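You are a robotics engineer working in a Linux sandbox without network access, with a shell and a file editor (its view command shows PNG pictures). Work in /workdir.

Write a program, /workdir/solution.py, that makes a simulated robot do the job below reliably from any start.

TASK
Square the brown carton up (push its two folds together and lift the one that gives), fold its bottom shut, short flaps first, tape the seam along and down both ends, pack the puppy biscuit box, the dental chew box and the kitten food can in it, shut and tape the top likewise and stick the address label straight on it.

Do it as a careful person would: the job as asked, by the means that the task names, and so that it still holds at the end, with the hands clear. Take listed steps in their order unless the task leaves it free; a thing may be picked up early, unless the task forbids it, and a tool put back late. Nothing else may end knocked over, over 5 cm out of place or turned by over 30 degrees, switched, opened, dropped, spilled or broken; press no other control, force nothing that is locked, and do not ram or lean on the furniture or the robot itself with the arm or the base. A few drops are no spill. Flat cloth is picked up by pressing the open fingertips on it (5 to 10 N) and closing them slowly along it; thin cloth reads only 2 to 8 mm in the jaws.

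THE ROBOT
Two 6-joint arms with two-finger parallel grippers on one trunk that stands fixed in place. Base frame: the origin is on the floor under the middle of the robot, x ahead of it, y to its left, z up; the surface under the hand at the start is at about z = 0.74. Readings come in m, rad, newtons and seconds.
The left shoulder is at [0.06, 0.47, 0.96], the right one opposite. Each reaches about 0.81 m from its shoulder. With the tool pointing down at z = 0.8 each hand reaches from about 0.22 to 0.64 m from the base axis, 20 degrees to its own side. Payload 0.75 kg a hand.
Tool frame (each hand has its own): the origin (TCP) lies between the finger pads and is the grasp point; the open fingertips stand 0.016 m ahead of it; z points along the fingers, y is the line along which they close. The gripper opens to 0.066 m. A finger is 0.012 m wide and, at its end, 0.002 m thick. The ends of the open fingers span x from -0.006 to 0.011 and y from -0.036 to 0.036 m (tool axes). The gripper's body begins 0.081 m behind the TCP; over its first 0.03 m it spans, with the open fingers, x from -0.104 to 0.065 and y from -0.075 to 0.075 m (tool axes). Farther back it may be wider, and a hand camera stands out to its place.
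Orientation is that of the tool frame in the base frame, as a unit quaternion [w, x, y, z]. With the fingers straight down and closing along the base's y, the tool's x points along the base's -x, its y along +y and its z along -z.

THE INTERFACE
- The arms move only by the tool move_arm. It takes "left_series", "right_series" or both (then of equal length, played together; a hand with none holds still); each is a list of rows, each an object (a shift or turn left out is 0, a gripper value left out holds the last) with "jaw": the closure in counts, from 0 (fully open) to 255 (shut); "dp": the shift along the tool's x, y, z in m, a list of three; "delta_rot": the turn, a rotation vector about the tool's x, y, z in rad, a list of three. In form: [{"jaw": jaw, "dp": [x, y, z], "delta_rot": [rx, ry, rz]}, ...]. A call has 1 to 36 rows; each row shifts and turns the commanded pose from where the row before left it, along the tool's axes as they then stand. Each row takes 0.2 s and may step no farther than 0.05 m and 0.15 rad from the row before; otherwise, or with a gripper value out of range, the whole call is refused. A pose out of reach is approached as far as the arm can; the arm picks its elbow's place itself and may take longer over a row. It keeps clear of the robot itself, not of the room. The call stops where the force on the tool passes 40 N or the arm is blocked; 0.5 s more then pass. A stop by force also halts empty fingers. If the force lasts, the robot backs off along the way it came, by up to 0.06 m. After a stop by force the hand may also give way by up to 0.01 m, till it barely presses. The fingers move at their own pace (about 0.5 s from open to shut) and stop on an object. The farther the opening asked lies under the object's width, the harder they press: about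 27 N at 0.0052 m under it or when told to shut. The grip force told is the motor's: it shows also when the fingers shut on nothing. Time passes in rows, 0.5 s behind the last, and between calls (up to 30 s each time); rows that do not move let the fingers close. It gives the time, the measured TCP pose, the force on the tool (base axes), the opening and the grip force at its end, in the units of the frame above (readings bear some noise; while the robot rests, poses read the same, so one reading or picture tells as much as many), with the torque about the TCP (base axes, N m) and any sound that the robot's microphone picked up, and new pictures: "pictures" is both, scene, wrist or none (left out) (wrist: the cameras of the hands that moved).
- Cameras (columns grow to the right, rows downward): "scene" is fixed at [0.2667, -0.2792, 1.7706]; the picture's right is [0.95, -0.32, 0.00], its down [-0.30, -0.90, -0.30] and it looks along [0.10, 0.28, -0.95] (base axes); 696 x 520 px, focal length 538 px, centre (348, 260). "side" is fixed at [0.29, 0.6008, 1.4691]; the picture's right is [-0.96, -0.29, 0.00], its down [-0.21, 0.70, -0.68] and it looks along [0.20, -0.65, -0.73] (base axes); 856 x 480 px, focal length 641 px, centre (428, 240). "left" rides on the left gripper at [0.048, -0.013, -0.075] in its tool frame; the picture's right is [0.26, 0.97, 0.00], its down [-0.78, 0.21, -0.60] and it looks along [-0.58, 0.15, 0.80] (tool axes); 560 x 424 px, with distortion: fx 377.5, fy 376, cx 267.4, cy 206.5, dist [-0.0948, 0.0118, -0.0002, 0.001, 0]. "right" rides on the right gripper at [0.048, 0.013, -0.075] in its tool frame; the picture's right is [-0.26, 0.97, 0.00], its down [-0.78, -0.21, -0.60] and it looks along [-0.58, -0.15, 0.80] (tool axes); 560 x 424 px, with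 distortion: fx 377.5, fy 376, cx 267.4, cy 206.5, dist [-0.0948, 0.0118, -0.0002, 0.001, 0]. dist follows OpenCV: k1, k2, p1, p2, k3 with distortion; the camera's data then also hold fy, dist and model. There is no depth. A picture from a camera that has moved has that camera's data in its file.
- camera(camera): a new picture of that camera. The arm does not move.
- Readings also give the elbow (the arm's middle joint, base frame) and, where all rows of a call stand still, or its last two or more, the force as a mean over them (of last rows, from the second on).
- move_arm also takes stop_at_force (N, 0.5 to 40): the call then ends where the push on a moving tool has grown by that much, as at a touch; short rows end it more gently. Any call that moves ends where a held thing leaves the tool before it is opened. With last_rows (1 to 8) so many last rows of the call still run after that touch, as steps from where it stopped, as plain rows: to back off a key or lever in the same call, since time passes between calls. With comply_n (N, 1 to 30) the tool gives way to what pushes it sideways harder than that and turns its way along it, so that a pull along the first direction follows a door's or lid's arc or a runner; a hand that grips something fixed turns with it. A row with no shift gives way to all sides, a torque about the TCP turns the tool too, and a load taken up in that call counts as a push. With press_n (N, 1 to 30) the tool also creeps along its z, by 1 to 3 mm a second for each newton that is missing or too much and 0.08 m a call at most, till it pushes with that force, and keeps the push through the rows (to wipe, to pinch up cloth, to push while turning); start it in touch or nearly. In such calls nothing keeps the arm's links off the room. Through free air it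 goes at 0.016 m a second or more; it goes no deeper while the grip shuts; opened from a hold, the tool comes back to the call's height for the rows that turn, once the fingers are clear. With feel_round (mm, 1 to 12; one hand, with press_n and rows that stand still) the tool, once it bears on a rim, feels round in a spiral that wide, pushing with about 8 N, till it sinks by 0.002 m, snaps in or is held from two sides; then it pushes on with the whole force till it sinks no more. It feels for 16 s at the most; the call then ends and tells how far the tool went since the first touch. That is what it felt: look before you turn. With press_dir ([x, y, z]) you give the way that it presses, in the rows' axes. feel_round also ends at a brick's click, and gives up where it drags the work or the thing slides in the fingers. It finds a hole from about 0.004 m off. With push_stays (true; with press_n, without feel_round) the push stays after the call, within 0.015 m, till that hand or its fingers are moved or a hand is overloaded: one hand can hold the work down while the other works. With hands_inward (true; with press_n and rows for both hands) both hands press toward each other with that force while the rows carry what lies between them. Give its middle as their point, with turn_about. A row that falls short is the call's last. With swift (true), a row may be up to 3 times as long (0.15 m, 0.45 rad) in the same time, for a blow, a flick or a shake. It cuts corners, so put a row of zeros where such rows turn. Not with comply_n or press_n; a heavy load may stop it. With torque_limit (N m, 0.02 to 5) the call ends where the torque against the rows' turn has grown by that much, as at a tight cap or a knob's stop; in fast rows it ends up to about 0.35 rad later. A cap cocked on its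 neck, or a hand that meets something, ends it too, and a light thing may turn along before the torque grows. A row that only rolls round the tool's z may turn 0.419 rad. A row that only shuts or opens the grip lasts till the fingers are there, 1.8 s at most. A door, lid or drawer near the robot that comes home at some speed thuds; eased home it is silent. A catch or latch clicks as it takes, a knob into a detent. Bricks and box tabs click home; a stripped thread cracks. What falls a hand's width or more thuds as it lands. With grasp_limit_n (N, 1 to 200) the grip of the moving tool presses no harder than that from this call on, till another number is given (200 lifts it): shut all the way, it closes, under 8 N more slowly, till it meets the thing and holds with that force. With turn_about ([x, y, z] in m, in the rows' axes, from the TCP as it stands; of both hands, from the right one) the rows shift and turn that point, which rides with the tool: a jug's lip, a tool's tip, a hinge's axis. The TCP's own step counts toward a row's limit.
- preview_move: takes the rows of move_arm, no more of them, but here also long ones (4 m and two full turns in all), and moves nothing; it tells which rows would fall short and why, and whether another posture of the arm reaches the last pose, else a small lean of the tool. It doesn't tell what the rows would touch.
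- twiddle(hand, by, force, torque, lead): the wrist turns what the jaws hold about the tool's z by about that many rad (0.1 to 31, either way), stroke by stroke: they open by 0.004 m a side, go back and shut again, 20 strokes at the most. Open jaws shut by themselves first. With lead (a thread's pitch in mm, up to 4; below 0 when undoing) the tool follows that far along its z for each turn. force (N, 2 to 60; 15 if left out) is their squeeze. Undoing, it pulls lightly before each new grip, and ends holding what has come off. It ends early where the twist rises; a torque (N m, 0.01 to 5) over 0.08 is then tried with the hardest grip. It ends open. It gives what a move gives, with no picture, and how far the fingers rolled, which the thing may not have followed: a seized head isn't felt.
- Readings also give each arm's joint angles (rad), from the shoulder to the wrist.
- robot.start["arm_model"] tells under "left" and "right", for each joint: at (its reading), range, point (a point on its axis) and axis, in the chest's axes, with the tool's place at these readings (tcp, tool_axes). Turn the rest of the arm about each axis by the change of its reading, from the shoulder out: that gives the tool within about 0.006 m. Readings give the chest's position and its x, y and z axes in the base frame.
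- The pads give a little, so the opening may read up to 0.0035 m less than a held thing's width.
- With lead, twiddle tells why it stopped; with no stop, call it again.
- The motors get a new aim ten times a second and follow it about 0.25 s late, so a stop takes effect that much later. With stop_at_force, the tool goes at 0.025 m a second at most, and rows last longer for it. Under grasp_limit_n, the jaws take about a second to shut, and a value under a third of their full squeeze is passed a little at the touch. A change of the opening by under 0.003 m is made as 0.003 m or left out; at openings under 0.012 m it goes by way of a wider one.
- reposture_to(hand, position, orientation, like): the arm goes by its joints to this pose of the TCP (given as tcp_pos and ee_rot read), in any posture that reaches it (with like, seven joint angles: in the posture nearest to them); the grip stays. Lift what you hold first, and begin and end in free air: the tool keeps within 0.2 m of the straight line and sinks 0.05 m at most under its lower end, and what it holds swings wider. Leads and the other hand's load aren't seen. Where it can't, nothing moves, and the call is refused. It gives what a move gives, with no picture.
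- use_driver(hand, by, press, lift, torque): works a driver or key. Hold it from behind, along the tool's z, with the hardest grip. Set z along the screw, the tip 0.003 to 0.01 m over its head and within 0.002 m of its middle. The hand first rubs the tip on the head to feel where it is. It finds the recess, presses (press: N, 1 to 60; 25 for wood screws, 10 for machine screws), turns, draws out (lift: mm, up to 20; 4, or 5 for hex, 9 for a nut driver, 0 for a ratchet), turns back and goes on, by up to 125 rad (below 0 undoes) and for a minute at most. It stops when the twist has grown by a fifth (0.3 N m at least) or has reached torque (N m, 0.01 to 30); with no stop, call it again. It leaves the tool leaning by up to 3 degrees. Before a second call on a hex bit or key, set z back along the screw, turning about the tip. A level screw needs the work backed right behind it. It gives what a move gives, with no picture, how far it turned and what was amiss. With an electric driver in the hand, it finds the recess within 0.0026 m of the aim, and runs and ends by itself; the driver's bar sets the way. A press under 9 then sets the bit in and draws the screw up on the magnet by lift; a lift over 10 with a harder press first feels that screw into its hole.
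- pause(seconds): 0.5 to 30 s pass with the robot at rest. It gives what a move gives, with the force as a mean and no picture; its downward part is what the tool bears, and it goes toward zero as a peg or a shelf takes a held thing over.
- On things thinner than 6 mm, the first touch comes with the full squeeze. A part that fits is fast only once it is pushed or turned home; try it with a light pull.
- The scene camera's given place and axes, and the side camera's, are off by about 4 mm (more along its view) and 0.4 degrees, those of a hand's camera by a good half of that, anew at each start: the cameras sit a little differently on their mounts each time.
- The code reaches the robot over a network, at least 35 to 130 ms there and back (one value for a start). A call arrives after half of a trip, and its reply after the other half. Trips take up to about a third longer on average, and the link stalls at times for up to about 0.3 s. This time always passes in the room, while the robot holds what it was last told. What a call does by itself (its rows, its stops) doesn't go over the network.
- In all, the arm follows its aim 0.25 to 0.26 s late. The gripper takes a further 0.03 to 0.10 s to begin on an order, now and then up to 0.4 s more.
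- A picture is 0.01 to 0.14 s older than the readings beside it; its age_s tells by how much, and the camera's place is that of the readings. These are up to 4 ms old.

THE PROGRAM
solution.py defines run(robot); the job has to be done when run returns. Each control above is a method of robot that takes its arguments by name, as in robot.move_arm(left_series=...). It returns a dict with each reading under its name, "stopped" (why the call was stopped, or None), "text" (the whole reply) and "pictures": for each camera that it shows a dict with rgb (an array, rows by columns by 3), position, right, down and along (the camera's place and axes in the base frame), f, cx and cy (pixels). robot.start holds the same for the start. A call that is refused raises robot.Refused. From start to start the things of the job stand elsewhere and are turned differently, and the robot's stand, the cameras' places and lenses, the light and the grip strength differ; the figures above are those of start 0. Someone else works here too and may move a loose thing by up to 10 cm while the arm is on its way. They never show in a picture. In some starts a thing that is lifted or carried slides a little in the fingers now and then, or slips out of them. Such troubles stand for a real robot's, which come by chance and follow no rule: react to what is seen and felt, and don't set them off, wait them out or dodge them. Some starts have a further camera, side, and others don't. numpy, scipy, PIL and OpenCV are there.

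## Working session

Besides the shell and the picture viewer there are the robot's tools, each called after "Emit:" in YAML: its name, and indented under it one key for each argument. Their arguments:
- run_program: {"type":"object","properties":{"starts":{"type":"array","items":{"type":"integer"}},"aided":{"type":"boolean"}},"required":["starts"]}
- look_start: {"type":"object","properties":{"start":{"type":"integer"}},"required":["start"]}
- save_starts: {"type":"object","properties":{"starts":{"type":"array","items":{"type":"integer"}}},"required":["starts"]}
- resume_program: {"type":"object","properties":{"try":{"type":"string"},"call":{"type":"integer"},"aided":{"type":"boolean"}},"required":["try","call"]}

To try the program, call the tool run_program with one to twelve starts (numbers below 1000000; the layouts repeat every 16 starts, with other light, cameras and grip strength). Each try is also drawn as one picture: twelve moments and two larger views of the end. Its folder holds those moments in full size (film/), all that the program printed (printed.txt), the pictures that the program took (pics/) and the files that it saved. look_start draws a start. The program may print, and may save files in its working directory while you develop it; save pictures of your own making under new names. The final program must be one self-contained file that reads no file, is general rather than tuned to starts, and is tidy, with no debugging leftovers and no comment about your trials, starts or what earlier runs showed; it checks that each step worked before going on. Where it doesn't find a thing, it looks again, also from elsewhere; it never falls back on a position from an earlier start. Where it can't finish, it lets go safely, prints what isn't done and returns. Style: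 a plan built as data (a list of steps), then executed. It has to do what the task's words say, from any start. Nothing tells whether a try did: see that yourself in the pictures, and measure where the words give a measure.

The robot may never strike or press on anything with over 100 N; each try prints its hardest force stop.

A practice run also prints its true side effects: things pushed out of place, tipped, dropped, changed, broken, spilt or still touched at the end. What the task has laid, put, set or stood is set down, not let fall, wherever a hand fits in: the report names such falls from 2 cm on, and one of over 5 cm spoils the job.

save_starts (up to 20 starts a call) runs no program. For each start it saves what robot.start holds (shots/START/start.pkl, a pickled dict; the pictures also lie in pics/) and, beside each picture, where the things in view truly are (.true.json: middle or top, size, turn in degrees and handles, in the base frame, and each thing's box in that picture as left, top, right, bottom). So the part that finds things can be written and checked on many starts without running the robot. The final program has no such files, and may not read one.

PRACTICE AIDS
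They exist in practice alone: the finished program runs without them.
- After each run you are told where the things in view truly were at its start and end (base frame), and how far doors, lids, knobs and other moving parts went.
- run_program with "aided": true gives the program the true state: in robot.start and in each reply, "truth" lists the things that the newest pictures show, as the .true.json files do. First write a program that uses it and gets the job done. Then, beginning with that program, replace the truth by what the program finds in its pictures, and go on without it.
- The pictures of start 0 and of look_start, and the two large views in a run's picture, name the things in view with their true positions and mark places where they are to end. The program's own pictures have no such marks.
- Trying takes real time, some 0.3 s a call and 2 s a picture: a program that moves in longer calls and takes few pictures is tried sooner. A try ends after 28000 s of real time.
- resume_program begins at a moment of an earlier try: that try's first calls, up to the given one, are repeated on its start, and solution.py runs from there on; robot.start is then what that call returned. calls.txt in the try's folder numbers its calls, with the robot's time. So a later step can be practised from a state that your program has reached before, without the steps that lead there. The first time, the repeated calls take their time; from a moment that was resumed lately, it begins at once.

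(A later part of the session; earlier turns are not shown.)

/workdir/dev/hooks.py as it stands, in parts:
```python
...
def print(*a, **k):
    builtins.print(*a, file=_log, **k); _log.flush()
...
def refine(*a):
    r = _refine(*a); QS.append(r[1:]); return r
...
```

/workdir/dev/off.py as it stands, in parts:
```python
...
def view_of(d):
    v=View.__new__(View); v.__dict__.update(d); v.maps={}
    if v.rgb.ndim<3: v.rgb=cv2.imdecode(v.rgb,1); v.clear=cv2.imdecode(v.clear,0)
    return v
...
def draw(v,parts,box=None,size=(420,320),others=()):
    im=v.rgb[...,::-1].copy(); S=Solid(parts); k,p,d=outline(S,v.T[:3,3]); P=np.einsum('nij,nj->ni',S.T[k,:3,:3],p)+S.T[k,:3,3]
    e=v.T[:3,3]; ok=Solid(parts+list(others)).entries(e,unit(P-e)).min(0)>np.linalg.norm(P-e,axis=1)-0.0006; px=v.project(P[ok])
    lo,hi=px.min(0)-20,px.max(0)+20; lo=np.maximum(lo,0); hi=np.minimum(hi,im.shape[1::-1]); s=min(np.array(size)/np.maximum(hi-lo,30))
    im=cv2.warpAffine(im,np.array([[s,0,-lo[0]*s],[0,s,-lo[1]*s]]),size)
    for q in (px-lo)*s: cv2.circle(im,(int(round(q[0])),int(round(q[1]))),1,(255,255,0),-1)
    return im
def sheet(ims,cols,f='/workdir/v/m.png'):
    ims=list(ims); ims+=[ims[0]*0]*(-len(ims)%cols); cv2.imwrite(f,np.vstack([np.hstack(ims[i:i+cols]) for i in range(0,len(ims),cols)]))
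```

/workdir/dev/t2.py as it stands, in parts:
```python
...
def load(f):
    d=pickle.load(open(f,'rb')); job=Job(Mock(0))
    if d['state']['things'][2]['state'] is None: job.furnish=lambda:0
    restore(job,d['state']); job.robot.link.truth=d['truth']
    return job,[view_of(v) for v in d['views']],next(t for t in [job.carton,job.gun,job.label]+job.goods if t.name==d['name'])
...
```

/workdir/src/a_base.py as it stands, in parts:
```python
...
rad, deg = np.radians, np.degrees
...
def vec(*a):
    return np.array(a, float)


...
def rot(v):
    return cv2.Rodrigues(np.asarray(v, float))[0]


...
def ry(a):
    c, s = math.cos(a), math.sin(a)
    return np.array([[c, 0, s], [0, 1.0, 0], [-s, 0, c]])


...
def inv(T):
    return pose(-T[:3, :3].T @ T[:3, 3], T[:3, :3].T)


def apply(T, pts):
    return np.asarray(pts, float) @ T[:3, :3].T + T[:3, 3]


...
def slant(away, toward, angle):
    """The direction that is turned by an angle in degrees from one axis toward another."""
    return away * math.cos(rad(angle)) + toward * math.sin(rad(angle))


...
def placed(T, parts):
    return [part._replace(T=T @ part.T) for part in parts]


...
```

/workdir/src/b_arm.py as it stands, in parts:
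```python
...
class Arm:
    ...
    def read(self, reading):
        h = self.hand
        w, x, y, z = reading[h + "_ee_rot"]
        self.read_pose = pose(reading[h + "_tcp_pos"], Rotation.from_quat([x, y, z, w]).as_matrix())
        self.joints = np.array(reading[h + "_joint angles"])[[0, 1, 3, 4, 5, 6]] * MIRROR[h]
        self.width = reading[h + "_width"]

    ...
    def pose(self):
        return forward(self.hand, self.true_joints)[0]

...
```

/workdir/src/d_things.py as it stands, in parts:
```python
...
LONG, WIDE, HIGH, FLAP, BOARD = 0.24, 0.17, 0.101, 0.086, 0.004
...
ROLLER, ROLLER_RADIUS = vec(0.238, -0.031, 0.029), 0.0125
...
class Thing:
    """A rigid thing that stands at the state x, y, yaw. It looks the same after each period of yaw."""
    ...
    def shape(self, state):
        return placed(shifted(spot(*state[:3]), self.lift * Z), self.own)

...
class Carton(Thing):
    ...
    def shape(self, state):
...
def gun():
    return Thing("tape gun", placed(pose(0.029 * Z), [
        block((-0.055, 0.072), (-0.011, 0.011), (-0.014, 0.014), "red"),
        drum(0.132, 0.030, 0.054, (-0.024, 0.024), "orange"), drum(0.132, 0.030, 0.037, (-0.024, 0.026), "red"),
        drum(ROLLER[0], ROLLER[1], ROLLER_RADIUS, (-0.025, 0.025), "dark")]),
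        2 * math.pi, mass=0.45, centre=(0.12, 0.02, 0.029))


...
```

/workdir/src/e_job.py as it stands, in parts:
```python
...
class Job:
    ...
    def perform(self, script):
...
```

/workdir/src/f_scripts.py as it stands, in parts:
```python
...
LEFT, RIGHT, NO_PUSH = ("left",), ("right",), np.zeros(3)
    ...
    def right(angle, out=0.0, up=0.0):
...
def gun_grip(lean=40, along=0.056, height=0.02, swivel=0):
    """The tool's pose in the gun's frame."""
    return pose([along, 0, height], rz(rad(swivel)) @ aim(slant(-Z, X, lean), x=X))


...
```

```bash
cd /workdir; cat dev/hooks.py; cat dev/off.py; ls dev
```

```text
# ======== development hooks
import pickle, builtins, time, zlib, base64, traceback
np.set_printoptions(suppress=True, precision=3, linewidth=220)
_log = open('log.txt', 'w')
def print(*a, **k):
    builtins.print(*a, file=_log, **k); _log.flush()
def mm(v): return str(np.round(1000 * np.asarray(v)).astype(int).tolist()).replace(' ', '')
def ints(v): return str(np.round(np.asarray(v)).astype(int).tolist()).replace(' ', '')
class Link:
    def __init__(s, robot, n=0): s._r = robot; s.start = robot.start; s.n = n; s.Refused = robot.Refused; s.last = robot.start; s.truth = {}; s.t = 0; s.seen = {}; s.sounds = []
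    def __getattr__(s, name):
        f = getattr(s._r, name)
        def call(**k):
            r = f(**k); s.n += 1; s.t = r.get('time', s.t)
            if name != 'camera': s.truth = {}; s.last = r
            s.truth.update({t['name']: t for t in r.get('truth', [])})
            for n, t in s.truth.items():
                if 'centre' in t and not n.startswith('brown carton'):
                    c = vec(*t['centre'])
                    if n in s.seen and np.linalg.norm(c - s.seen[n]) > 0.012 and c[2] < 0.79 and s.seen[n][2] < 0.79: print(f'   MOVED [{s.n}] {n} {mm(s.seen[n])}->{mm(c)}')
                    s.seen[n] = c
            for l in r['text'].split('\n'):
                if name != 'camera' and ':' in l and not any(w in l.split(':')[0] for w in ('time','tcp_pos','ee_rot','wrist_force','moment','width','finger_force','joint angles','elbow','chest','allow a turn','stops so far','mean force','truth')):
                    if l.startswith('heard'): s.sounds.append(l[7:40])
                    else: print('   TXT', s.n, l[:150])
            return r
        return call
def carton_truth(T):
    o = ''
    if 'brown carton' in T: c = T['brown carton']; o = f"C{mm(c['centre'])} y{c['yaw']:.0f} t{c['tilt']} "
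    w = [t['now'] for n, t in sorted(T.items()) if n.startswith('brown carton') and n.endswith('wall') and 'now' in t and 'back' not in n]
    if w: o += f'wall={w[0]:.0f} ' if w[0] > 5 else f'wall={w[0]:.1f} '
    for n, t in sorted(T.items()):
        if n.startswith('brown carton') and n.endswith('flap') and abs(t['now']) > 2.5: o += ''.join(w[0] for w in n.split()[2:4]) + f"={t['now']:.0f} "
    return o
def versus(job, thing):
    T = job.robot.link.truth
    if thing.name == 'brown carton':
        P = np.array([p.T[:3, 3] for p in thing.parts]); d = []
        for n, t in T.items():
            if n == 'brown carton' or n.startswith('brown carton') and n.endswith('wall'): e = P[::3] - t['centre']; d.append(e[np.linalg.norm(e, axis=1).argmin()])
        o = f'{mm(thing.state[:2])} {ints(deg(thing.state[2:]))}'
        if d: o += f' err{mm(np.mean(d, 0))}'
        if 'brown carton' in T: o += f" {wrap(deg(thing.state[2]) - T['brown carton']['yaw'], 90):.1f}"
        return o + ' | ' + carton_truth(T)
    t = T.get('red tape gun' if 'gun' in thing.name else thing.name); o = f'{mm(thing.state[:2])} {deg(thing.state[2]):.0f}'
    if t is None: return o
    c = t['handles'][0] if 'gun' in thing.name else t['centre']
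    return o + f" err{mm(thing.state[:2] - c[:2])} {wrap(deg(thing.state[2]) - t['yaw'], 90):.1f} z{c[2]} t{t.get('tilt')}"
JOB = []
def packed(v): return {k: cv2.imencode('.jpg', x, [1, 97])[1] if k == 'rgb' else cv2.imencode('.png', x)[1] if k == 'clear' else x for k, x in v.__dict__.items() if k != 'maps'}
_refine, _locate, _weigh, _move, _find, _survey = refine, locate, Job.weigh, Robot.move, Job.find, Job.survey
QS = []
def refine(*a):
    r = _refine(*a); QS.append(r[1:]); return r
def locate(thing, views, *a, **k):
    QS.clear(); j = JOB[0]; before = thing.state is not None and pickle.loads(pickle.dumps(snapshot(j))); ok = _locate(thing, views, *a, **k)
    print(f"  see[{j.robot.link.n}] {thing.name[:12]} q{max(QS)[1]:.2f}/{len(QS)} " + (versus(j, thing) if ok else 'NOT FOUND ' + carton_truth(j.robot.link.truth)))
    if KEEP or not ok: pickle.dump(dict(views=[packed(v) for v in views], truth=j.robot.link.truth, name=thing.name, state=snapshot(j), before=before), open(f'look{j.robot.link.n}.pkl', 'wb'))
    return ok
def weigh(s, write, choices, *a, **k):
    c, v = _weigh(s, write, choices, *a, **k)
    print(f"  plan {getattr(write, 'func', write).__name__} {c:.1f}", ' '.join(f'{n}:{x}' for n, x in v.items() if x != choices[n][0])); return c, v
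MARKS = {}; SPLIT = SNAP = False; SPLITS = (); NOW = [0]
def move(s, *legs, **k):
    if (SPLIT or NOW[0] in SPLITS) and len(legs) > 1: return all([move(s, l, **k) for l in legs])
    try: return _move(s, *legs, **k)
    finally:
        if legs[0].get('speed') != 1:
            L = s.link; hs = [h for h in HANDS if s.arm[h].push.any() or any(h in l or h in l.get('jaws', ()) for l in legs)]
            g, extra = L.truth.get('red tape gun'), ''
            if g and s.right.load.thing is JOB[0].gun and g['centre'][2] > 0.82:
                G = s.right.pose @ inv(s.right.load.grip); h = vec(*g['handles'][0]); d = unit(vec(*g['centre']) - h); e = G[:3, :3] @ unit([0.094, 0.0168, 0])
                P = h + rot(np.cross(e, d)) @ G[:3, :3] @ (ROLLER - 0.029 * Z); K = inv(JOB[0].carton.frame)
                if 'brown carton' in L.truth:
                    c = L.truth['brown carton']; yaw = JOB[0].carton.state[2]; yaw += rad(wrap(c['yaw'] - deg(yaw), 90)); o = vec(*c['centre']) - JOB[0].carton.frame[:3, 3]
                    K = inv(pose(vec(*c['centre']) - np.sign(o @ rz(yaw)[:, 1]) * 0.087 * rz(yaw)[:, 1] + 0.053 * Z, rz(yaw)))
                print(f"   g[{L.n}] goal{mm(apply(K, apply(s.right.goal, s.right.load.touch)))} m{mm(K[:3, :3] @ s.right.miss)} true{mm(apply(K, P))} off{mm(K[:3, :3] @ s.right.offset)} p{np.linalg.norm(s.right.push):.0f} F{ints(K[:3, :3] @ L.last['right_wrist_force'])} w{1000 * s.right.width:.0f} lm{mm(s.left.miss)}", ','.join(L.sounds)); L.sounds.clear(); hs = None
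            if hs is not None: print(f"   .[{L.n}]", ' '.join(f"{h[0]}{mm(apply(s.arm[h].goal, s.arm[h].load.touch))} m{mm(s.arm[h].miss)} F{ints(L.last[h + '_wrist_force'])} w{1000 * s.arm[h].width:.0f}" for h in hs if h in legs[-1] or h in legs[-1].get('jaws', ()) or h in legs[-1].get('push', ()) or not any(o in legs[-1] or o in legs[-1].get('jaws', ()) for o in HANDS)), carton_truth(L.truth), ','.join(L.sounds)); L.sounds.clear()
            MARKS[f'c{L.n}'] = pickle.loads(pickle.dumps(snapshot(JOB[0])))
            if SNAP: L.camera(camera=JOB[0].eyes.fixed[-1])
Job.weigh, Robot.move = weigh, move
_measure_grip = measure_grip
def measure_grip(job):
    grip = _measure_grip(job); g = job.robot.link.truth.get('red tape gun'); G = job.robot.right.pose @ inv(grip)
    print(f"  grip[{job.robot.link.n}] {mm(grip[:3, 3])} {deg(math.atan2(grip[0, 2], -grip[2, 2])):.1f}", g and f"err handle{mm(apply(G, 0.029 * Z) - g['handles'][0])} centre{mm(apply(G, [0.094, 0.0168, 0.029]) - g['centre'])}")
    pickle.dump(dict(views=[packed(v) for v in job.views], truth=job.robot.link.truth, tool=job.robot.right.pose, state=snapshot(job)), open(f'grip{job.robot.link.n}.pkl', 'wb'))
    return grip
def snapshot(job):
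    return dict(things=[{k: v for k, v in t.__dict__.items() if k not in ('own', 'doubts')} for t in [job.carton, job.gun, job.label] + job.goods], names=[t.name for t in job.things], edge=job.edge,
                arms={h: {k: v for k, v in a.__dict__.items() if k != 'load'} for h, a in job.robot.arm.items()}, loads={h: (a.load.thing and a.load.thing.name, {k: v for k, v in a.load.__dict__.items() if k not in ('thing', 'parts')}) for h, a in job.robot.arm.items()}, grip_limit=job.robot.grip_limit, trim=job.eyes.trim, mount=job.eyes.mount, fixed=job.eyes.fixed, n=job.robot.link.n)
def restore(job, S):
    for t, d in zip([job.carton, job.gun, job.label] + job.goods, S['things']): t.__dict__.update({k: v for k, v in d.items() if k not in ('slot', 'sure', 'mass', 'centre')})
    job.things = [t for t in job.things if t.name in S['names']]; job.edge = S['edge']; job.furnish()
    for h in HANDS: job.robot.arm[h].__dict__.update(S['arms'][h])
    for h, (name, d) in S.get('loads', {}).items():
        l = job.robot.arm[h].load; l.__dict__.update(d); l.thing = next((t for t in job.things if t.name == name), None); l.parts = placed(inv(l.grip), l.thing.own) if l.thing else []
    job.robot.grip_limit = S.get('grip_limit', FULL_GRIP)
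    job.eyes.trim, job.eyes.mount, job.eyes.fixed = S['trim'], S['mount'], S['fixed']
KEEP, FIRST, LAST, STATE0 = True, 0, 99, None
def run(robot):
    S = pickle.loads(zlib.decompress(base64.b64decode(STATE0))) if STATE0 else None
    link = Link(robot, S['n'] if S else 0)
    if S:
        pics = {c: dict(rgb=np.zeros((4, 4, 3)), right=X, down=Y, along=Z, position=Z, f=1, cx=1, cy=1) for c in HANDS}
        link.start = dict(robot.start, pictures=pics)
    job = Job(link); JOB.append(job); states = {}
    if S: restore(job, S)
    try:
        if 'experiment' in globals(): experiment(job)
        for k, step in enumerate(PLAN):
            if not FIRST <= k <= LAST: continue
            if k: states[k] = pickle.loads(pickle.dumps(snapshot(job))); pickle.dump(states, open('state.pkl', 'wb'))
            NOW[0] = k; print(f'STEP {k} {step.what} [{link.n}] t={link.t}')
            if not carry_out(job, step._replace(done=lambda job, done=step.done: done(job) or print('  CHECK FAILED'))): print('NOT DONE', step.what); break
        else:
            states[min(LAST, len(PLAN) - 1) + 1] = snapshot(job); pickle.dump(states, open('state.pkl', 'wb')); print('ALL DONE')
    except Exception:
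        print(traceback.format_exc()[-1500:])
    pickle.dump({**states, **MARKS}, open('state.pkl', 'wb'))
    print(f'END [{link.n}] t={link.t}')
import glob,pickle,sys,time,json
for f in sorted(glob.glob('/workdir/src/*.py')): exec(compile(open(f).read(),f,'exec'))
np.set_printoptions(suppress=True,precision=3,linewidth=220)
class Fake:
    class Refused(Exception): pass
    def __init__(s,start): s.start=start
def view_of(d):
    v=View.__new__(View); v.__dict__.update(d); v.maps={}
    if v.rgb.ndim<3: v.rgb=cv2.imdecode(v.rgb,1); v.clear=cv2.imdecode(v.clear,0)
    return v
class Mock:
    "kinematic stand-in for the robot"
    class Refused(Exception): pass
    def __init__(s,n):
        s.start=pickle.load(open(f'/workdir/shots/{n}/start.pkl','rb')); s.t=0; s.n=0; s.truth={}
        s.T={h:Arm(h,s.start).read_pose for h in HANDS}; s.w={h:OPEN for h in HANDS}; s.q={h:Arm(h,s.start).joints for h in HANDS}; s.A={h:Arm(h,s.start) for h in HANDS}
    def reading(s):
        r=dict(time=round(s.t,1),stopped=None,text='',pictures={}); s.n+=1
        for h in HANDS:
            q=solve(h,s.T[h])[0]; q=q-s.A[h].weight_lag(q); s.q[h]=q; T=forward(h,q)[0]; x,y,z,w=Rotation.from_matrix(T[:3,:3]).as_quat()
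            r.update({h+'_tcp_pos':T[:3,3].tolist(),h+'_ee_rot':[w,x,y,z],h+'_joint angles':np.insert(q*MIRROR[h],2,0).tolist(),h+'_wrist_force':[0,0,0],h+'_width':s.w[h]})
        return r
    def move_arm(s,left_series,right_series,grasp_limit_n=0):
        assert 1<=len(left_series)==len(right_series)<=36
        for h,rows in zip(HANDS,(left_series,right_series)):
            for r in rows:
                json.dumps(r); assert np.linalg.norm(r['dp'])<=0.05 and np.linalg.norm(r['delta_rot'])<=0.15 and 0<=r['jaw']<=255
                s.T[h]=s.T[h]@pose(r['dp'],rot(r['delta_rot'])); s.w[h]=OPEN*(1-r['jaw']/255)
        s.t+=0.2*len(left_series)+0.65; return s.reading()
    def reposture_to(s,hand,position,orientation,like):
        w,x,y,z=orientation; s.T[hand]=pose(position,Rotation.from_quat([x,y,z,w]).as_matrix()); s.t+=1; return s.reading()
    def camera(s,camera): s.n+=1; s.t+=0.1; return dict(text='',pictures={camera:s.start['pictures'][camera]})
def survey_of(run):
    d=pickle.load(open(f'/workdir/runs/{run}/views.pkl','rb')); r=Robot(Fake(d['start'])); e=Eyes(r); V=[view_of(v) for v in d['views']]
    for v in V:
        if v.camera in HANDS:
            for f in np.split(fingers(OPEN),2): v.hide(apply(v.T@inv(e.mount[v.camera]),np.vstack([f,f+0.004*X])),12)
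    return r,e,V,d['truth']

def draw(v,parts,box=None,size=(420,320),others=()):
    im=v.rgb[...,::-1].copy(); S=Solid(parts); k,p,d=outline(S,v.T[:3,3]); P=np.einsum('nij,nj->ni',S.T[k,:3,:3],p)+S.T[k,:3,3]
    e=v.T[:3,3]; ok=Solid(parts+list(others)).entries(e,unit(P-e)).min(0)>np.linalg.norm(P-e,axis=1)-0.0006; px=v.project(P[ok])
    lo,hi=px.min(0)-20,px.max(0)+20; lo=np.maximum(lo,0); hi=np.minimum(hi,im.shape[1::-1]); s=min(np.array(size)/np.maximum(hi-lo,30))
    im=cv2.warpAffine(im,np.array([[s,0,-lo[0]*s],[0,s,-lo[1]*s]]),size)
    for q in (px-lo)*s: cv2.circle(im,(int(round(q[0])),int(round(q[1]))),1,(255,255,0),-1)
    return im
def sheet(ims,cols,f='/workdir/v/m.png'):
    ims=list(ims); ims+=[ims[0]*0]*(-len(ims)%cols); cv2.imwrite(f,np.vstack([np.hstack(ims[i:i+cols]) for i in range(0,len(ims),cols)]))
dry.py
ed.py
g1.py
g2.py
g3.py
hooks.py
l1.py
lay.py
off.py
s1.py
t1.py
t2.py
t3.py
t4.py
t5.py
t6.py
upto.py
x1.py
x2.py
x3.py
x4.py
x5.py
x6.py
x7.py
```

```bash
cd /workdir; cat dev/g3.py; grep -H "grip\[" runs/124_start*/log.txt | sed 's/runs.124_//; s/.log.txt//'; grep -h "see.*tape gun" runs/124_start*/log.txt | awk '{print $4,$5,$6,$7,$8}' | head -40 | paste - - 
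```

```text
exec(open('/workdir/dev/off.py').read())
d=pickle.load(open(sys.argv[1],'rb')); V=[view_of(v) for v in d['views']]; tool=d['tool']; g=d['truth']['red tape gun']
own=gun().own; shape=lambda s: placed(tool@inv(gun_grip(*s)),own)
ims=[]
for s in (vec(40.1,0.060,0.017),vec(40.5,0.052,0.017)):
    G=tool@inv(gun_grip(*s)); print(s,apply(G,0.029*Z)-g['handles'][0],agreement(shape,s,V,[]),[np.round(agreement(shape,s,[v],[]),2) for v in V])
    for v in V[1:]:
        r=draw(v,shape(s)); ims.append(r)
cv2.imwrite('/workdir/v/g.png',np.vstack([np.hstack(ims[:3]),np.hstack(ims[3:])]))
start0:  grip[194] [51,0,12] 50.8 err handle[-5,-4,3] centre[-4,-1,4]
start0:  grip[457] [50,0,14] 49.1 err handle[-2,0,4] centre[-2,1,3]
start0:  grip[525] [50,0,14] 50.1 err handle[-2,-1,4] centre[-1,-1,4]
start11:  grip[187] [54,0,18] 49.1 err handle[9,5,1] centre[8,4,0]
start2:  grip[268] [56,0,15] 52.2 err handle[-5,-11,3] centre[-3,-5,3]
start2:  grip[315] [54,0,17] 47.9 err handle[-2,-3,1] centre[-3,-5,0]
start2:  grip[561] [52,0,17] 48.2 err handle[-2,-5,0] centre[-3,-6,-1]
start2:  grip[614] [52,0,16] 50.2 err handle[-4,-8,2] centre[-5,-7,1]
start3:  grip[151] [50,0,14] 42.3 err handle[-8,-3,27] centre[-6,-12,27]
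start3:  grip[224] [43,0,16] 43.1 err handle[-8,-1,8] centre[-6,-7,9]
start4:  grip[162] [54,0,18] 42.0 err handle[-1,-6,3] centre[0,-1,3]
start6:  grip[151] [51,0,25] 53.8 err handle[7,7,0] centre[9,15,-1]
start6:  grip[199] [53,0,22] 51.8 err handle[7,4,0] centre[9,10,1]
start8:  grip[163] [56,0,19] 43.4 err handle[-1,-2,3] centre[-1,0,2]
start8:  grip[421] [58,0,20] 48.2 err handle[0,-1,1] centre[-1,-1,2]
q0.77/4 [384,-541] 4 err[2,0] -0.7	q0.78/1 [385,-543] 0 err[-1,2] -0.5
q0.77/1 [387,-548] 5 err[-1,2] -0.4	q0.77/1 [387,-548] 4 err[-1,2] -0.5
q0.78/1 [391,-549] 4 err[-2,2] -0.5	q0.76/1 [391,-549] 4 err[-2,2] -0.5
q0.78/1 [398,-554] 8 err[-2,2] -0.4	q0.77/3 [408,-545] 10  
q0.78/1 [410,-547] 11 err[8,0] -1.3	q0.79/1 [423,-550] 9 err[8,-1] -0.6
q0.81/3 [346,-504] 2 err[-5,-1] -1.0	q0.74/4 [320,-572] 13 err[-13,-2] -2.0
q0.75/1 [318,-574] 9 err[-14,-2] -2.2	q0.75/1 [320,-572] 7 err[-15,-2] -2.3
q0.76/1 [322,-572] 5 err[-13,-2] -2.2	q0.76/1 [321,-572] 5 err[-14,-2] -2.4
q0.76/1 [322,-570] 2 err[-14,-1] -2.7	q0.77/1 [324,-570] 0 err[-14,-2] -1.7
q0.70/3 [364,-555] -1  	q0.75/1 [362,-557] -1 err[-17,1] -1.7
q0.76/1 [368,-558] 3 err[-17,1] -2.1	q0.74/1 [369,-558] 3 err[-16,1] -2.1
q0.76/1 [376,-553] 2 err[-17,1] -2.0	q0.84/3 [387,-429] 12 err[-1,-1] -0.9
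q0.79/1 [387,-428] 12 err[-1,0] -0.6	q0.79/1 [391,-435] 22 err[-1,-1] -0.8
q0.75/4 [332,-589] 21 err[9,2] -0.2	q0.78/1 [331,-589] 20 err[8,2] -0.6
q0.78/1 [333,-584] 19 err[8,2] -1.0	q0.78/1 [332,-580] 17 err[8,2] -0.8
q0.80/4 [436,-510] 6  	q0.80/1 [436,-511] 6 err[-2,-1] -1.2
q0.80/1 [439,-515] 9 err[-3,-1] -1.6	q0.80/1 [439,-515] 9 err[-3,-1] -1.6
q0.79/1 [443,-517] 13 err[-3,-1] -1.0	
```

```bash
cd /workdir; cat > dev/g4.py <<'E'
exec(open('/workdir/dev/off.py').read())
own=gun().own
for f in sys.argv[1:]:
    d=pickle.load(open(f,'rb')); V=[view_of(v) for v in d['views']]; tool=d['tool']; g=d['truth']['red tape gun']
    held=Thing('g',own,0); held.shape=lambda s: placed(tool@inv(gun_grip(*s)),own); held.spread=vec(4,0.003,0.003)
    print(f,[v.camera for v in V]); res=[]
    for along in (0.058,0.046,0.034,0.022,0.01):
      for lean in (42,50,58):
        s,a,q=refine(held,vec(lean,along,0.016),V,[]); G=tool@inv(gun_grip(*s)); res.append((a,q,s,apply(G,0.029*Z)-g['handles'][0],apply(G,[0.094,0.0168,0.029])-g['centre']))
    res.sort(key=lambda r:-r[0])
    for r in res[:5]: print('  %.0f %.2f'%r[:2],*r[2:])
    sheet([draw(v,held.shape(res[0][2])) for v in V],4,'/workdir/v/g.png')
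E
python3 dev/g4.py runs/124_start3/grip224.pkl runs/124_start3/grip151.pkl
```

```text
runs/124_start3/grip224.pkl ['left', 'right', 'scene', 'side']
  5 0.31 [39.581  0.026  0.013] [-0.009 -0.004 -0.009] [-0.009 -0.015 -0.007]
  -3 0.29 [39.596  0.029  0.013] [-0.009 -0.003 -0.005] [-0.009 -0.014 -0.004]
  -4 0.29 [39.207  0.022  0.013] [-0.009 -0.004 -0.012] [-0.01  -0.017 -0.01 ]
  -4 0.29 [38.65   0.025  0.015] [-0.008 -0.002 -0.009] [-0.009 -0.015 -0.007]
  -4 0.29 [38.828  0.022  0.014] [-0.009 -0.003 -0.012] [-0.009 -0.016 -0.01 ]
runs/124_start3/grip151.pkl ['left', 'right', 'scene', 'side']
  6 0.32 [40.554  0.014  0.013] [-0.01  -0.007 -0.009] [-0.009 -0.019 -0.008]
  -3 0.29 [39.762  0.013  0.015] [-0.009 -0.005 -0.01 ] [-0.008 -0.018 -0.009]
  -5 0.28 [40.41   0.017  0.014] [-0.009 -0.006 -0.006] [-0.008 -0.018 -0.005]
  -7 0.28 [41.331  0.016  0.012] [-0.01  -0.007 -0.007] [-0.008 -0.018 -0.006]
  -7 0.28 [41.716  0.015  0.012] [-0.01  -0.008 -0.008] [-0.008 -0.019 -0.007]
```

View /workdir/v/g.png

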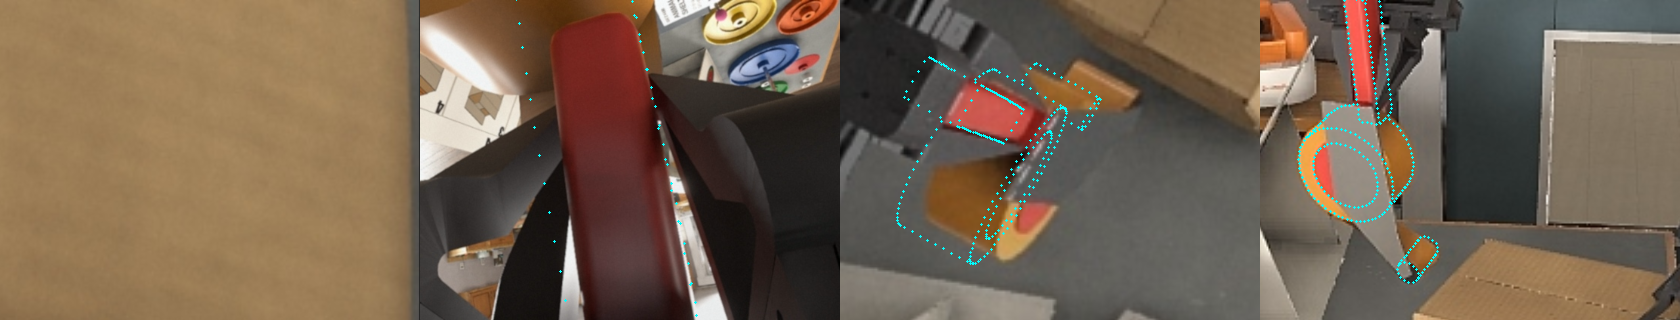

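```bash
cd /workdir; cat > gl.sh <<'E'
#!/bin/bash
# gun lines, compact
sed -n "$2p" runs/$1/log.txt | grep -E "^   g\[|Trouble|CHECK|grip|see.*brown|plan taping" | sed -E 's/ F\[[^]]*\]//; s/ lm\[[^]]*\]//; s/ w22//; s/^ +//; s/goal//; s/\|.*//' | cut -c1-100
E
chmod +x gl.sh; ./gl.sh 124_start0 316,369; echo; ./gl.sh 124_start6 80,117 | head -30
```

```text
see[443] brown carton q0.75/1 [402,-144] [-20,90,90,90,90,90] err[0,1,1] 0.3 
g[451] [183,-356,3] m[5,1,5] true[352,-312,-2] off[-2,0,0] p0 
plan taping 0.3 last_lead:66 rise:0.09
grip[457] [50,0,14] 49.1 err handle[-2,0,4] centre[-2,1,3]
plan taping 0.3 last_lead:66 rise:0.09
g[459] [147,2,-55] m[2,1,-1] true[147,-3,-59] off[0,0,0] p0 
g[460] [147,2,-55] m[3,0,6] true[147,-1,-52] off[-1,0,1] p0 
g[461] [135,2,-55] m[-5,1,5] true[138,0,-58] off[-1,0,1] p6 w23 rip, snap, rip
g[462] [135,2,-55] m[-6,1,4] true[139,0,-58] off[-1,0,1] p6 w23 
g[463] [135,2,-32] m[-7,3,5] true[137,3,-35] off[-1,0,1] p6 w23 snap, rip
g[464] [135,2,-32] m[-8,4,5] true[137,2,-34] off[-1,0,1] p6 w23 
g[465] [135,2,-10] m[-9,4,5] true[138,3,-12] off[-1,0,1] p6 w23 rip
g[466] [107,2,23] m[2,2,6] true[110,-2,22] off[-1,0,1] p0 
g[467] [107,2,23] m[2,0,2] true[108,-1,18] off[-2,-2,-4] p0 
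g[468] [105,2,13] m[0,-2,3] true[107,-4,10] off[-2,-2,-4] p7 rip
g[469] [69,2,13] m[2,-4,3] true[69,-5,10] off[-2,-2,-4] p7 rip, rip
g[470] [29,1,13] m[-3,-3,2] true[25,-5,9] off[-4,1,3] p7 rip
g[471] [-16,1,13] m[0,-1,2] true[-14,-3,10] off[-2,3,2] p7 rip, rip
g[472] [-15,1,13] m[0,-2,2] true[-15,-2,10] off[-2,4,2] p7 
g[474] [-18,2,13] m[-2,-1,2] true[-21,-3,10] off[-2,4,2] p7 
g[475] [-58,1,12] m[1,-1,2] true[-59,-3,10] off[-2,4,2] p7 rip, rip
g[476] [-98,0,12] m[4,2,1] true[-91,-5,11] off[-2,4,2] p7 rip
g[478] [-152,-1,-7] m[-5,1,1] true[-153,-2,-1] off[-5,3,1] p0 rip
g[479] [-152,-1,-7] m[-1,1,3] true[-150,-2,0] off[-2,2,0] p0 
g[480] [-140,-1,-8] m[9,0,12] true[-128,-3,8] off[-2,2,0] p7 
g[481] [-140,-1,-8] m[9,0,11] true[-128,-3,8] off[-2,2,0] p8 
g[482] [-140,-1,-8] m[9,-1,12] true[-129,-3,6] off[-2,2,0] p9 
g[483] [-140,-1,-8] m[9,-1,12] true[-128,-3,6] off[-2,2,0] p10 
g[484] [-140,-1,-8] m[10,-1,13] true[-128,-3,6] off[-2,2,0] p11 
g[485] [-140,-1,-8] m[10,-1,13] true[-127,-2,9] off[-2,2,0] p11 
g[486] [-140,-1,-23] m[8,3,26] true[-128,-2,8] off[-2,2,0] p11 
g[487] [-140,-1,-23] m[9,3,25] true[-127,-2,8] off[-2,2,0] p11 
g[488] [-140,-1,-38] m[5,8,32] true[-128,-1,7] off[-2,2,0] p11 w23 
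g[490] [-245,-2,95] m[-1,4,8] true[-252,1,96] off[-2,2,0] p0 snap
see[504] brown carton q0.70/1 [399,-141] [-20,90,90,90,90,90] err[0,1,1] 0.1 
CHECK FAILED

see[137] brown carton q0.77/1 [363,-144] [-20,90,90,90,90,90] err[5,5,1] -0.4 
g[145] [178,-379,-81] m[2,1,3] true[326,-295,-83] off[1,1,-1] p0 
plan taping 0.0 
grip[151] [51,0,25] 53.8 err handle[7,7,0] centre[9,15,-1]
plan taping 0.0 
g[153] [154,6,-55] m[2,0,7] true[152,-24,-45] off[0,0,0] p0 
g[154] [154,6,-55] m[0,0,-2] true[151,-25,-55] off[-1,0,-5] p0 
g[155] [142,6,-55] m[-9,2,-3] true[140,-23,-58] off[-1,0,-5] p6 w23 
g[156] [142,6,-55] m[-14,2,-1] true[141,-23,-59] off[-1,0,-5] p7 w23 
g[157] [142,6,-55] m[-17,3,-1] true[142,-22,-60] off[-1,0,-5] p8 w24 
g[158] [142,6,-55] m[-17,2,-1] true[142,-21,-60] off[-1,0,-5] p10 w24 
g[159] [142,6,-55] m[-21,6,0] true[140,-19,-60] off[-1,0,-5] p11 w24 
g[160] [142,6,-55] m[-21,6,0] true[141,-18,-59] off[-1,0,-5] p11 w24 
g[161] [142,6,-33] m[-22,8,-5] true[141,-18,-44] off[-1,0,-5] p11 w24 
g[162] [142,6,-33] m[-21,8,-5] true[141,-18,-44] off[-1,0,-5] p11 w24 
g[163] [143,6,-11] m[-22,7,-6] true[141,-17,-22] off[-1,0,-5] p11 w24 
Trouble, trying to tape the bottom: the tape does not stick to the carton.
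g[164] [120,11,-16] m[4,0,0] true[141,-15,-21] off[0,0,0] p0 w24 
g[165] [128,27,44] m[2,2,-1] true[130,-3,42] off[0,0,0] p0 
see[178] brown carton q0.55/2 [350,-146] [-24,90,90,90,90,90] err[6,4,1] -0.1 
CHECK FAILED
```

```bash
cd /workdir; cat > dev/v1.py <<'E'
exec(open('/workdir/dev/off.py').read())
ims=[]
for f in sys.argv[1:]:
    d=pickle.load(open('/workdir/runs/'+f+'.pkl','rb')); V=[view_of(v) for v in d['views']]
    ims+=[cv2.resize(v.rgb[...,::-1],(480,360)) for v in V[:3]]
sheet(ims,3)
E
python3 dev/v1.py 124_start0/look504 124_start6/look$(grep -o "see\[[0-9]*\] brown" runs/124_start6/log.txt | tail -1 | tr -dc 0-9)
```

```text
(no output)
```

View /workdir/v/m.png

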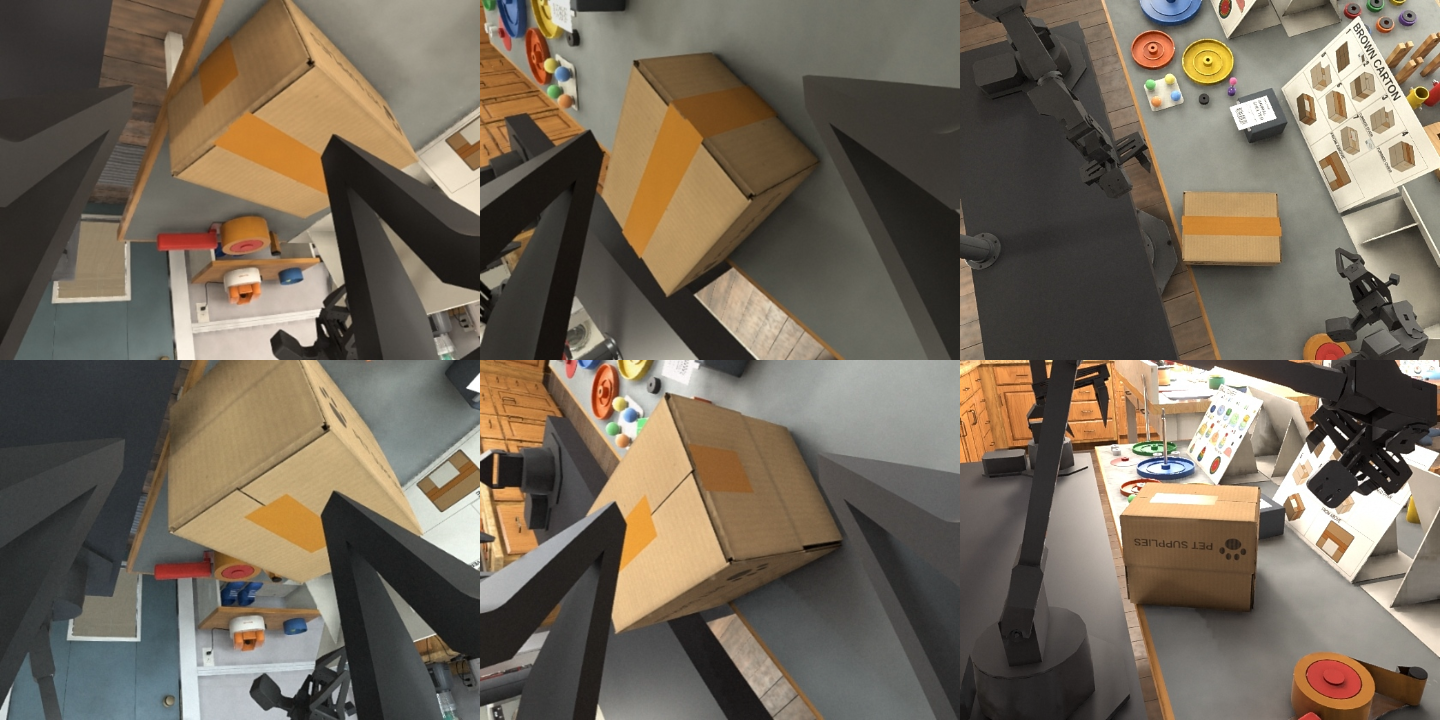

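```bash
cd /workdir; for s in 0 2 3 4 6 8 11; do awk -v s=$s '/grip\[/{n=0; print "S" s, $0} /^   g\[/{n++; if(n>=2 && n<=9 && !d){ gsub(/ off\[[^]]*\]/,""); gsub(/goal/,""); if (n==2 || /rip/ || n==8) print $0; if(/rip/) d=1}} /grip\[/{d=0}' runs/124_start$s/log.txt | cut -c1-110; done
```

```text
S0   grip[194] [51,0,12] 50.8 err handle[-5,-4,3] centre[-4,-1,4]
   g[197] [151,1,-55] m[1,0,1] true[151,0,-57] p0 F[6,4,-2] w22 lm[0,1,-3] 
   g[203] [139,1,-55] m[-19,2,2] true[140,2,-62] p11 F[6,-1,-7] w24 lm[0,1,-3] 
   g[204] [139,1,-32] m[-20,6,-3] true[141,4,-46] p11 F[3,-5,-8] w24 lm[0,1,-3] rip
S0   grip[457] [50,0,14] 49.1 err handle[-2,0,4] centre[-2,1,3]
   g[460] [147,2,-55] m[3,0,6] true[147,-1,-52] p0 F[6,4,-4] w22 lm[0,2,1] 
   g[461] [135,2,-55] m[-5,1,5] true[138,0,-58] p6 F[10,4,-4] w23 lm[0,2,1] rip, snap, rip
S0   grip[525] [50,0,14] 50.1 err handle[-2,-1,4] centre[-1,-1,4]
   g[528] [147,3,-55] m[2,3,5] true[146,3,-53] p0 F[6,5,-4] w22 lm[0,3,1] 
   g[529] [135,3,-55] m[-6,1,5] true[136,1,-56] p6 F[10,3,-4] w23 lm[0,3,1] rip, snap, rip
S2   grip[268] [56,0,15] 52.2 err handle[-5,-11,3] centre[-3,-5,3]
   g[271] [142,-6,-55] m[0,0,3] true[146,-9,-55] p0 F[3,4,-4] w22 lm[-1,-1,-4] 
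   g[277] [131,-8,-56] m[-13,1,-1] true[140,-9,-65] p11 F[10,2,-4] w24 lm[-1,-1,-4] 
   g[278] [132,-7,-33] m[-13,3,-1] true[143,-8,-43] p11 F[2,-3,-5] w24 lm[-1,-1,-3] rip
S2   grip[315] [54,0,17] 47.9 err handle[-2,-3,1] centre[-3,-5,0]
   g[318] [142,-6,-55] m[-3,-3,0] true[143,1,-56] p0 F[2,2,-6] w22 lm[1,1,-3] 
   g[319] [130,-6,-55] m[0,-3,3] true[140,-1,-56] p6 F[10,3,-3] w22 lm[1,1,-3] rip
S2   grip[561] [52,0,17] 48.2 err handle[-2,-5,0] centre[-3,-6,-1]
   g[564] [138,-7,-55] m[2,1,1] true[144,2,-54] p0 F[-3,-4,-5] w22 lm[-1,2,-4] 
   g[565] [126,-7,-55] m[-2,-1,2] true[137,2,-57] p6 F[11,3,-4] w22 lm[-1,2,-4] rip, snap, rip
S2   grip[614] [52,0,16] 50.2 err handle[-4,-8,2] centre[-5,-7,1]
   g[617] [142,-7,-55] m[0,-1,0] true[145,-1,-57] p0 F[-1,0,-4] w22 lm[0,3,-3] 
   g[618] [130,-7,-55] m[-4,0,5] true[137,-1,-55] p6 F[10,4,-5] w22 lm[0,3,-3] rip
S3   grip[151] [50,0,14] 42.3 err handle[-8,-3,27] centre[-6,-12,27]
   g[154] [145,-8,-55] m[2,0,4] true[142,19,-68] p0 F[5,4,-4] w22 lm[0,0,-3] 
   g[160] [133,-7,-55] m[-14,4,4] true[143,21,-76] p11 F[14,3,-4] w24 lm[0,1,-3] 
   g[161] [133,-7,-32] m[-14,4,5] true[142,21,-54] p11 F[7,0,-7] w24 lm[0,1,-3] rip
S3   grip[224] [43,0,16] 43.1 err handle[-8,-1,8] centre[-6,-7,9]
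   g[227] [145,-8,-55] m[1,0,0] true[140,7,-58] p0 F[3,2,-3] w22 lm[-4,-1,-2] 
   g[233] [133,-8,-56] m[-9,2,4] true[141,7,-62] p11 F[12,3,-4] w24 lm[-4,-1,-2] 
   g[234] [134,-7,-33] m[-11,4,9] true[140,11,-35] p11 F[7,-1,-6] w24 lm[-5,-1,-2] rip
S4   grip[162] [54,0,18] 42.0 err handle[-1,-6,3] centre[0,-1,3]
   g[165] [151,-1,-55] m[0,0,-2] true[151,-6,-60] p0 F[-1,0,-3] w22 lm[-1,3,-1] 
   g[166] [139,-1,-56] m[0,-1,6] true[143,-6,-55] p6 F[10,3,-2] w22 lm[-1,3,-1] rip
S6   grip[151] [51,0,25] 53.8 err handle[7,7,0] centre[9,15,-1]
   g[154] [154,6,-55] m[0,0,-2] true[151,-25,-55] p0 F[6,4,-2] w22 lm[-1,0,0] 
   g[160] [142,6,-55] m[-21,6,0] true[141,-18,-59] p11 F[10,2,-3] w24 lm[-1,1,0] 
S6   grip[199] [53,0,22] 51.8 err handle[7,4,0] centre[9,10,1]
   g[202] [153,6,-55] m[0,0,-1] true[148,-15,-56] p0 F[2,1,-6] w22 lm[-3,1,0] 
   g[203] [142,6,-55] m[-7,1,5] true[141,-13,-53] p6 F[8,3,-4] w23 lm[-3,1,0] rip
S8   grip[163] [56,0,19] 43.4 err handle[-1,-2,3] centre[-1,0,2]
   g[166] [152,-5,-55] m[1,0,0] true[155,-6,-59] p0 F[1,0,-6] w22 lm[-1,2,-2] 
   g[167] [140,-5,-55] m[-4,-2,6] true[143,-7,-54] p6 F[9,4,-3] w22 lm[-1,2,-2] rip
S8   grip[421] [58,0,20] 48.2 err handle[0,-1,1] centre[-1,-1,2]
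   g[424] [147,-3,-55] m[-2,-1,-1] true[147,-1,-59] p0 F[1,1,-3] w22 lm[-1,3,0] 
   g[425] [135,-3,-55] m[-3,0,6] true[139,1,-53] p6 F[10,4,-3] w22 lm[-1,3,0] rip
S11   grip[187] [54,0,18] 49.1 err handle[9,5,1] centre[8,4,0]
   g[190] [155,3,-55] m[0,1,1] true[152,1,-55] p0 F[5,5,-2] w22 lm[-3,1,-4] 
   g[191] [143,4,-55] m[-5,-1,1] true[140,1,-55] p6 F[10,3,-2] w22 lm[-3,1,-4] rip
```

```bash
cd /workdir; cat build.py; cat > dev/x8.py <<'E'
def experiment(job):
    R_, L = job.robot, job.robot.link
    carton, grip = job.carton, R_.right.load.grip
    end, top = LONG / 2 + BOARD, carton.top - 0.001
    def roller(x, z, lead, normal=90, force=0.0, out=0.0, tilt=0, y=0.0, **more):
        K = carton.frame
        face, R = slant(X, Z, normal), ry(-rad(lead)) @ np.column_stack([-Z, X, -Y])
        R = rot(rad(tilt) * slant(X, Z, normal + 90)) @ R
        centre = vec(x, y, top + z) + (ROLLER_RADIUS + out) * face
        return dict(dict(right=K @ pose(centre - R @ ROLLER, R) @ grip, push=dict(right=-force * K[:3, :3] @ face), speed=0.005, turn=0.05), **more)
    for tilt, force in ((0, 2.5), (0, 4), (0, 6), (4, 6), (-4, 6), (8, 6), (-8, 6)):
        print('WALL', tilt, force)
        job.perform([roller(end, -0.05, -10, 0, out=0.012, tilt=tilt, speed=0.01, feel=RIGHT)])
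        job.perform([roller(end, -0.05, -10, 0, force, tilt=tilt, dwell=3)])
        job.perform([roller(end, -0.025, -10, 0, force, tilt=tilt)])
        job.perform([roller(end, -0.025, -10, 0, out=0.06, tilt=tilt, speed=0.01)])
    job.perform([roller(end, 0.0, 4, 45, out=0.05)])
    for tilt, force in ((0, 2.5), (0, 4), (4, 7), (-4, 7), (8, 7), (-8, 7), (12, 7)):
        print('TOP', tilt, force)
        job.perform([roller(0.1, 0, 20, out=0.012, tilt=tilt, speed=0.01, feel=RIGHT)])
        job.perform([roller(0.1, 0, 20, 90, force, tilt=tilt, dwell=3)])
        job.perform([roller(0.07, 0, 20, 90, force, tilt=tilt)])
        job.perform([roller(0.08, 0, 20, out=0.06, tilt=tilt, speed=0.01)])
E
./build.py from=124_start8:c165 dev/x8.py
```

```text
#!/usr/bin/env python3
"""build.py [final] [last=k] [from=run:step] [keep] [extra.py]"""
import sys,glob,pickle,zlib,base64
A=sys.argv[1:]; s=''.join(open(f).read() for f in sorted(glob.glob('/workdir/src/*.py')))
if 'final' not in A:
    s+=open('/workdir/dev/hooks.py').read()
    for a in A:
        if a.startswith('last='): s+=f'LAST = {a[5:]}\n'
        if a in ('keep','split','snap'): s+=a.upper()+' = True\n'
        if a.startswith('from='):
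            r,k=a[5:].split(':'); S=pickle.load(open(f'/workdir/runs/{r}/state.pkl','rb'))[k if k[0]=='c' else int(k)]; k=100 if k[0]=='c' else k
            s+=f'FIRST, STATE0 = {k}, {base64.b64encode(zlib.compress(pickle.dumps(S)))!r}\n'; print('resume',r,'call',S['n'])
        if a.startswith('at='): s+=f'FIRST = {a[3:]}\n'
        if a.startswith('split='): s+=f'SPLITS = ({a[6:]},)\n'
        if a.endswith('.py'): s+=open(a).read()
compile(s,'solution.py','exec'); open('/workdir/solution.py','w').write(s)
resume 124_start8 call 165
```

Emit:
resume_program:
  try: "124_start8"
  call: 165
  aided: true

```text
start 8: the program ran to its end; ended at 450 s after 23 calls; force stops 0; side effects: wj carton back bottom is still touched; wj carton front bottom is still touched; wj gun is still touched; picture: runs/125_start8/film.png
truly, at the start (base frame, m): brown carton middle [0.433, -0.139, 0.742], turned -71.0 degrees; puppy biscuit box middle [0.424, 0.103, 0.759], turned 88.0 degrees; brown carton inside top [0.391, -0.153, 0.828], turned -71.0 degrees; dental chew box middle [0.39, 0.22, 0.756], turned 153.0 degrees; kitten food can middle [0.318, 0.08, 0.759], turned -88.0 degrees; address label middle [0.604, 0.088, 0.815], turned -84.0 degrees; brown carton left bottom flap middle [0.336, -0.134, 0.749], turned to 0.0 degrees (shut 90.0, open 0.0); brown carton front bottom flap middle [0.344, -0.169, 0.742], turned to 0.0 degrees (shut 90.0, open 0.0); brown carton left wall middle [0.421, -0.106, 0.749], turned to 2.0 degrees (shut 90.0, open 0.0); brown carton left top flap middle [0.507, -0.077, 0.749], turned to 0.0 degrees (shut 90.0, open 0.0); orange ball middle [0.327, 0.301, 0.762], turned -90.0 degrees; brown carton back bottom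 flap middle [0.398, -0.33, 0.752], turned to 0.0 degrees (shut 90.0, open 0.0); brown carton front top flap middle [0.522, -0.109, 0.742], turned to 0.0 degrees (shut 90.0, open 0.0); blue ball middle [0.389, 0.301, 0.762], turned -90.0 degrees; brown carton back wall middle [0.487, -0.3, 0.752], turned to 178.0 degrees (shut 90.0, open 0.0); brown carton right bottom flap middle [0.413, -0.362, 0.745], turned to -0.0 degrees (shut 90.0, open 0.0)
truly, at the end (base frame, m): brown carton middle [0.357, -0.215, 0.877], turned -25.0 degrees; puppy biscuit box middle [0.43, 0.104, 0.759], turned 94.0 degrees; brown carton inside top [0.394, -0.136, 0.921], turned -25.0 degrees; dental chew box middle [0.39, 0.22, 0.756], turned 153.0 degrees; kitten food can middle [0.327, 0.087, 0.759], turned -93.0 degrees; address label middle [0.604, 0.088, 0.815], turned -84.0 degrees; brown carton left bottom flap middle [0.325, -0.104, 0.923], turned to 90.0 degrees (shut 90.0, open 0.0); brown carton left wall middle [0.286, -0.085, 0.876], turned to 88.4 degrees (shut 90.0, open 0.0); red tape gun middle [0.589, -0.214, 1.027], turned 129.0 degrees; brown carton front bottom flap middle [0.376, -0.176, 0.927], turned to 90.3 degrees (shut 90.0, open 0.0); brown carton back bottom flap middle [0.417, -0.099, 0.927], turned to 90.3 degrees (shut 90.0, open 0.0); brown carton back wall middle [0.436, -0.06, 0.877], turned to 91.5 degrees (shut 90.0, open 0.0); brown carton left top flap middle [0.287, -0.085, 0.786], turned to 0.1 degrees (shut 90.0, open 0.0); brown carton right bottom flap middle [0.468, -0.17, 0.923], turned to 90.0 degrees (shut 90.0, open 0.0); brown carton front top flap middle [0.358, -0.214, 0.783], turned to 1.0 degrees (shut 90.0, open 0.0); brown carton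 back top flap middle [0.435, -0.06, 0.783], turned to 1.1 degrees (shut 90.0, open 0.0)
truly, parts that move: brown carton left bottom flap turns from 90 (shut) to 0 (open) degrees: 0 at the start, 0 to 137.4 on the way, 90 at the end; brown carton front bottom flap turns from 90 (shut) to 0 (open) degrees: 0 at the start, -1 to 90.3 on the way, 90.3 at the end; brown carton left wall turns from 90 (shut) to 0 (open) degrees: 2 at the start, 2 to 131.4 on the way, 88.4 at the end; brown carton left top flap turns from 90 (shut) to 0 (open) degrees: 0 at the start, 0 to 0.1 on the way, 0.1 at the end; brown carton back bottom flap turns from 90 (shut) to 0 (open) degrees: 0 at the start, 0 to 90.3 on the way, 90.3 at the end; brown carton front top flap turns from 90 (shut) to 0 (open) degrees: 0 at the start, 0 to 2.8 on the way, 1 at the end; brown carton back wall turns from 90 (shut) to 0 (open) degrees: 178 at the start, 48.6 to 178 on the way, 91.5 at the end; brown carton right bottom flap turns from 90 (shut) to 0 (open) degrees: -0 at the start, -0 to 137.4 on the way, 90 at the end
```

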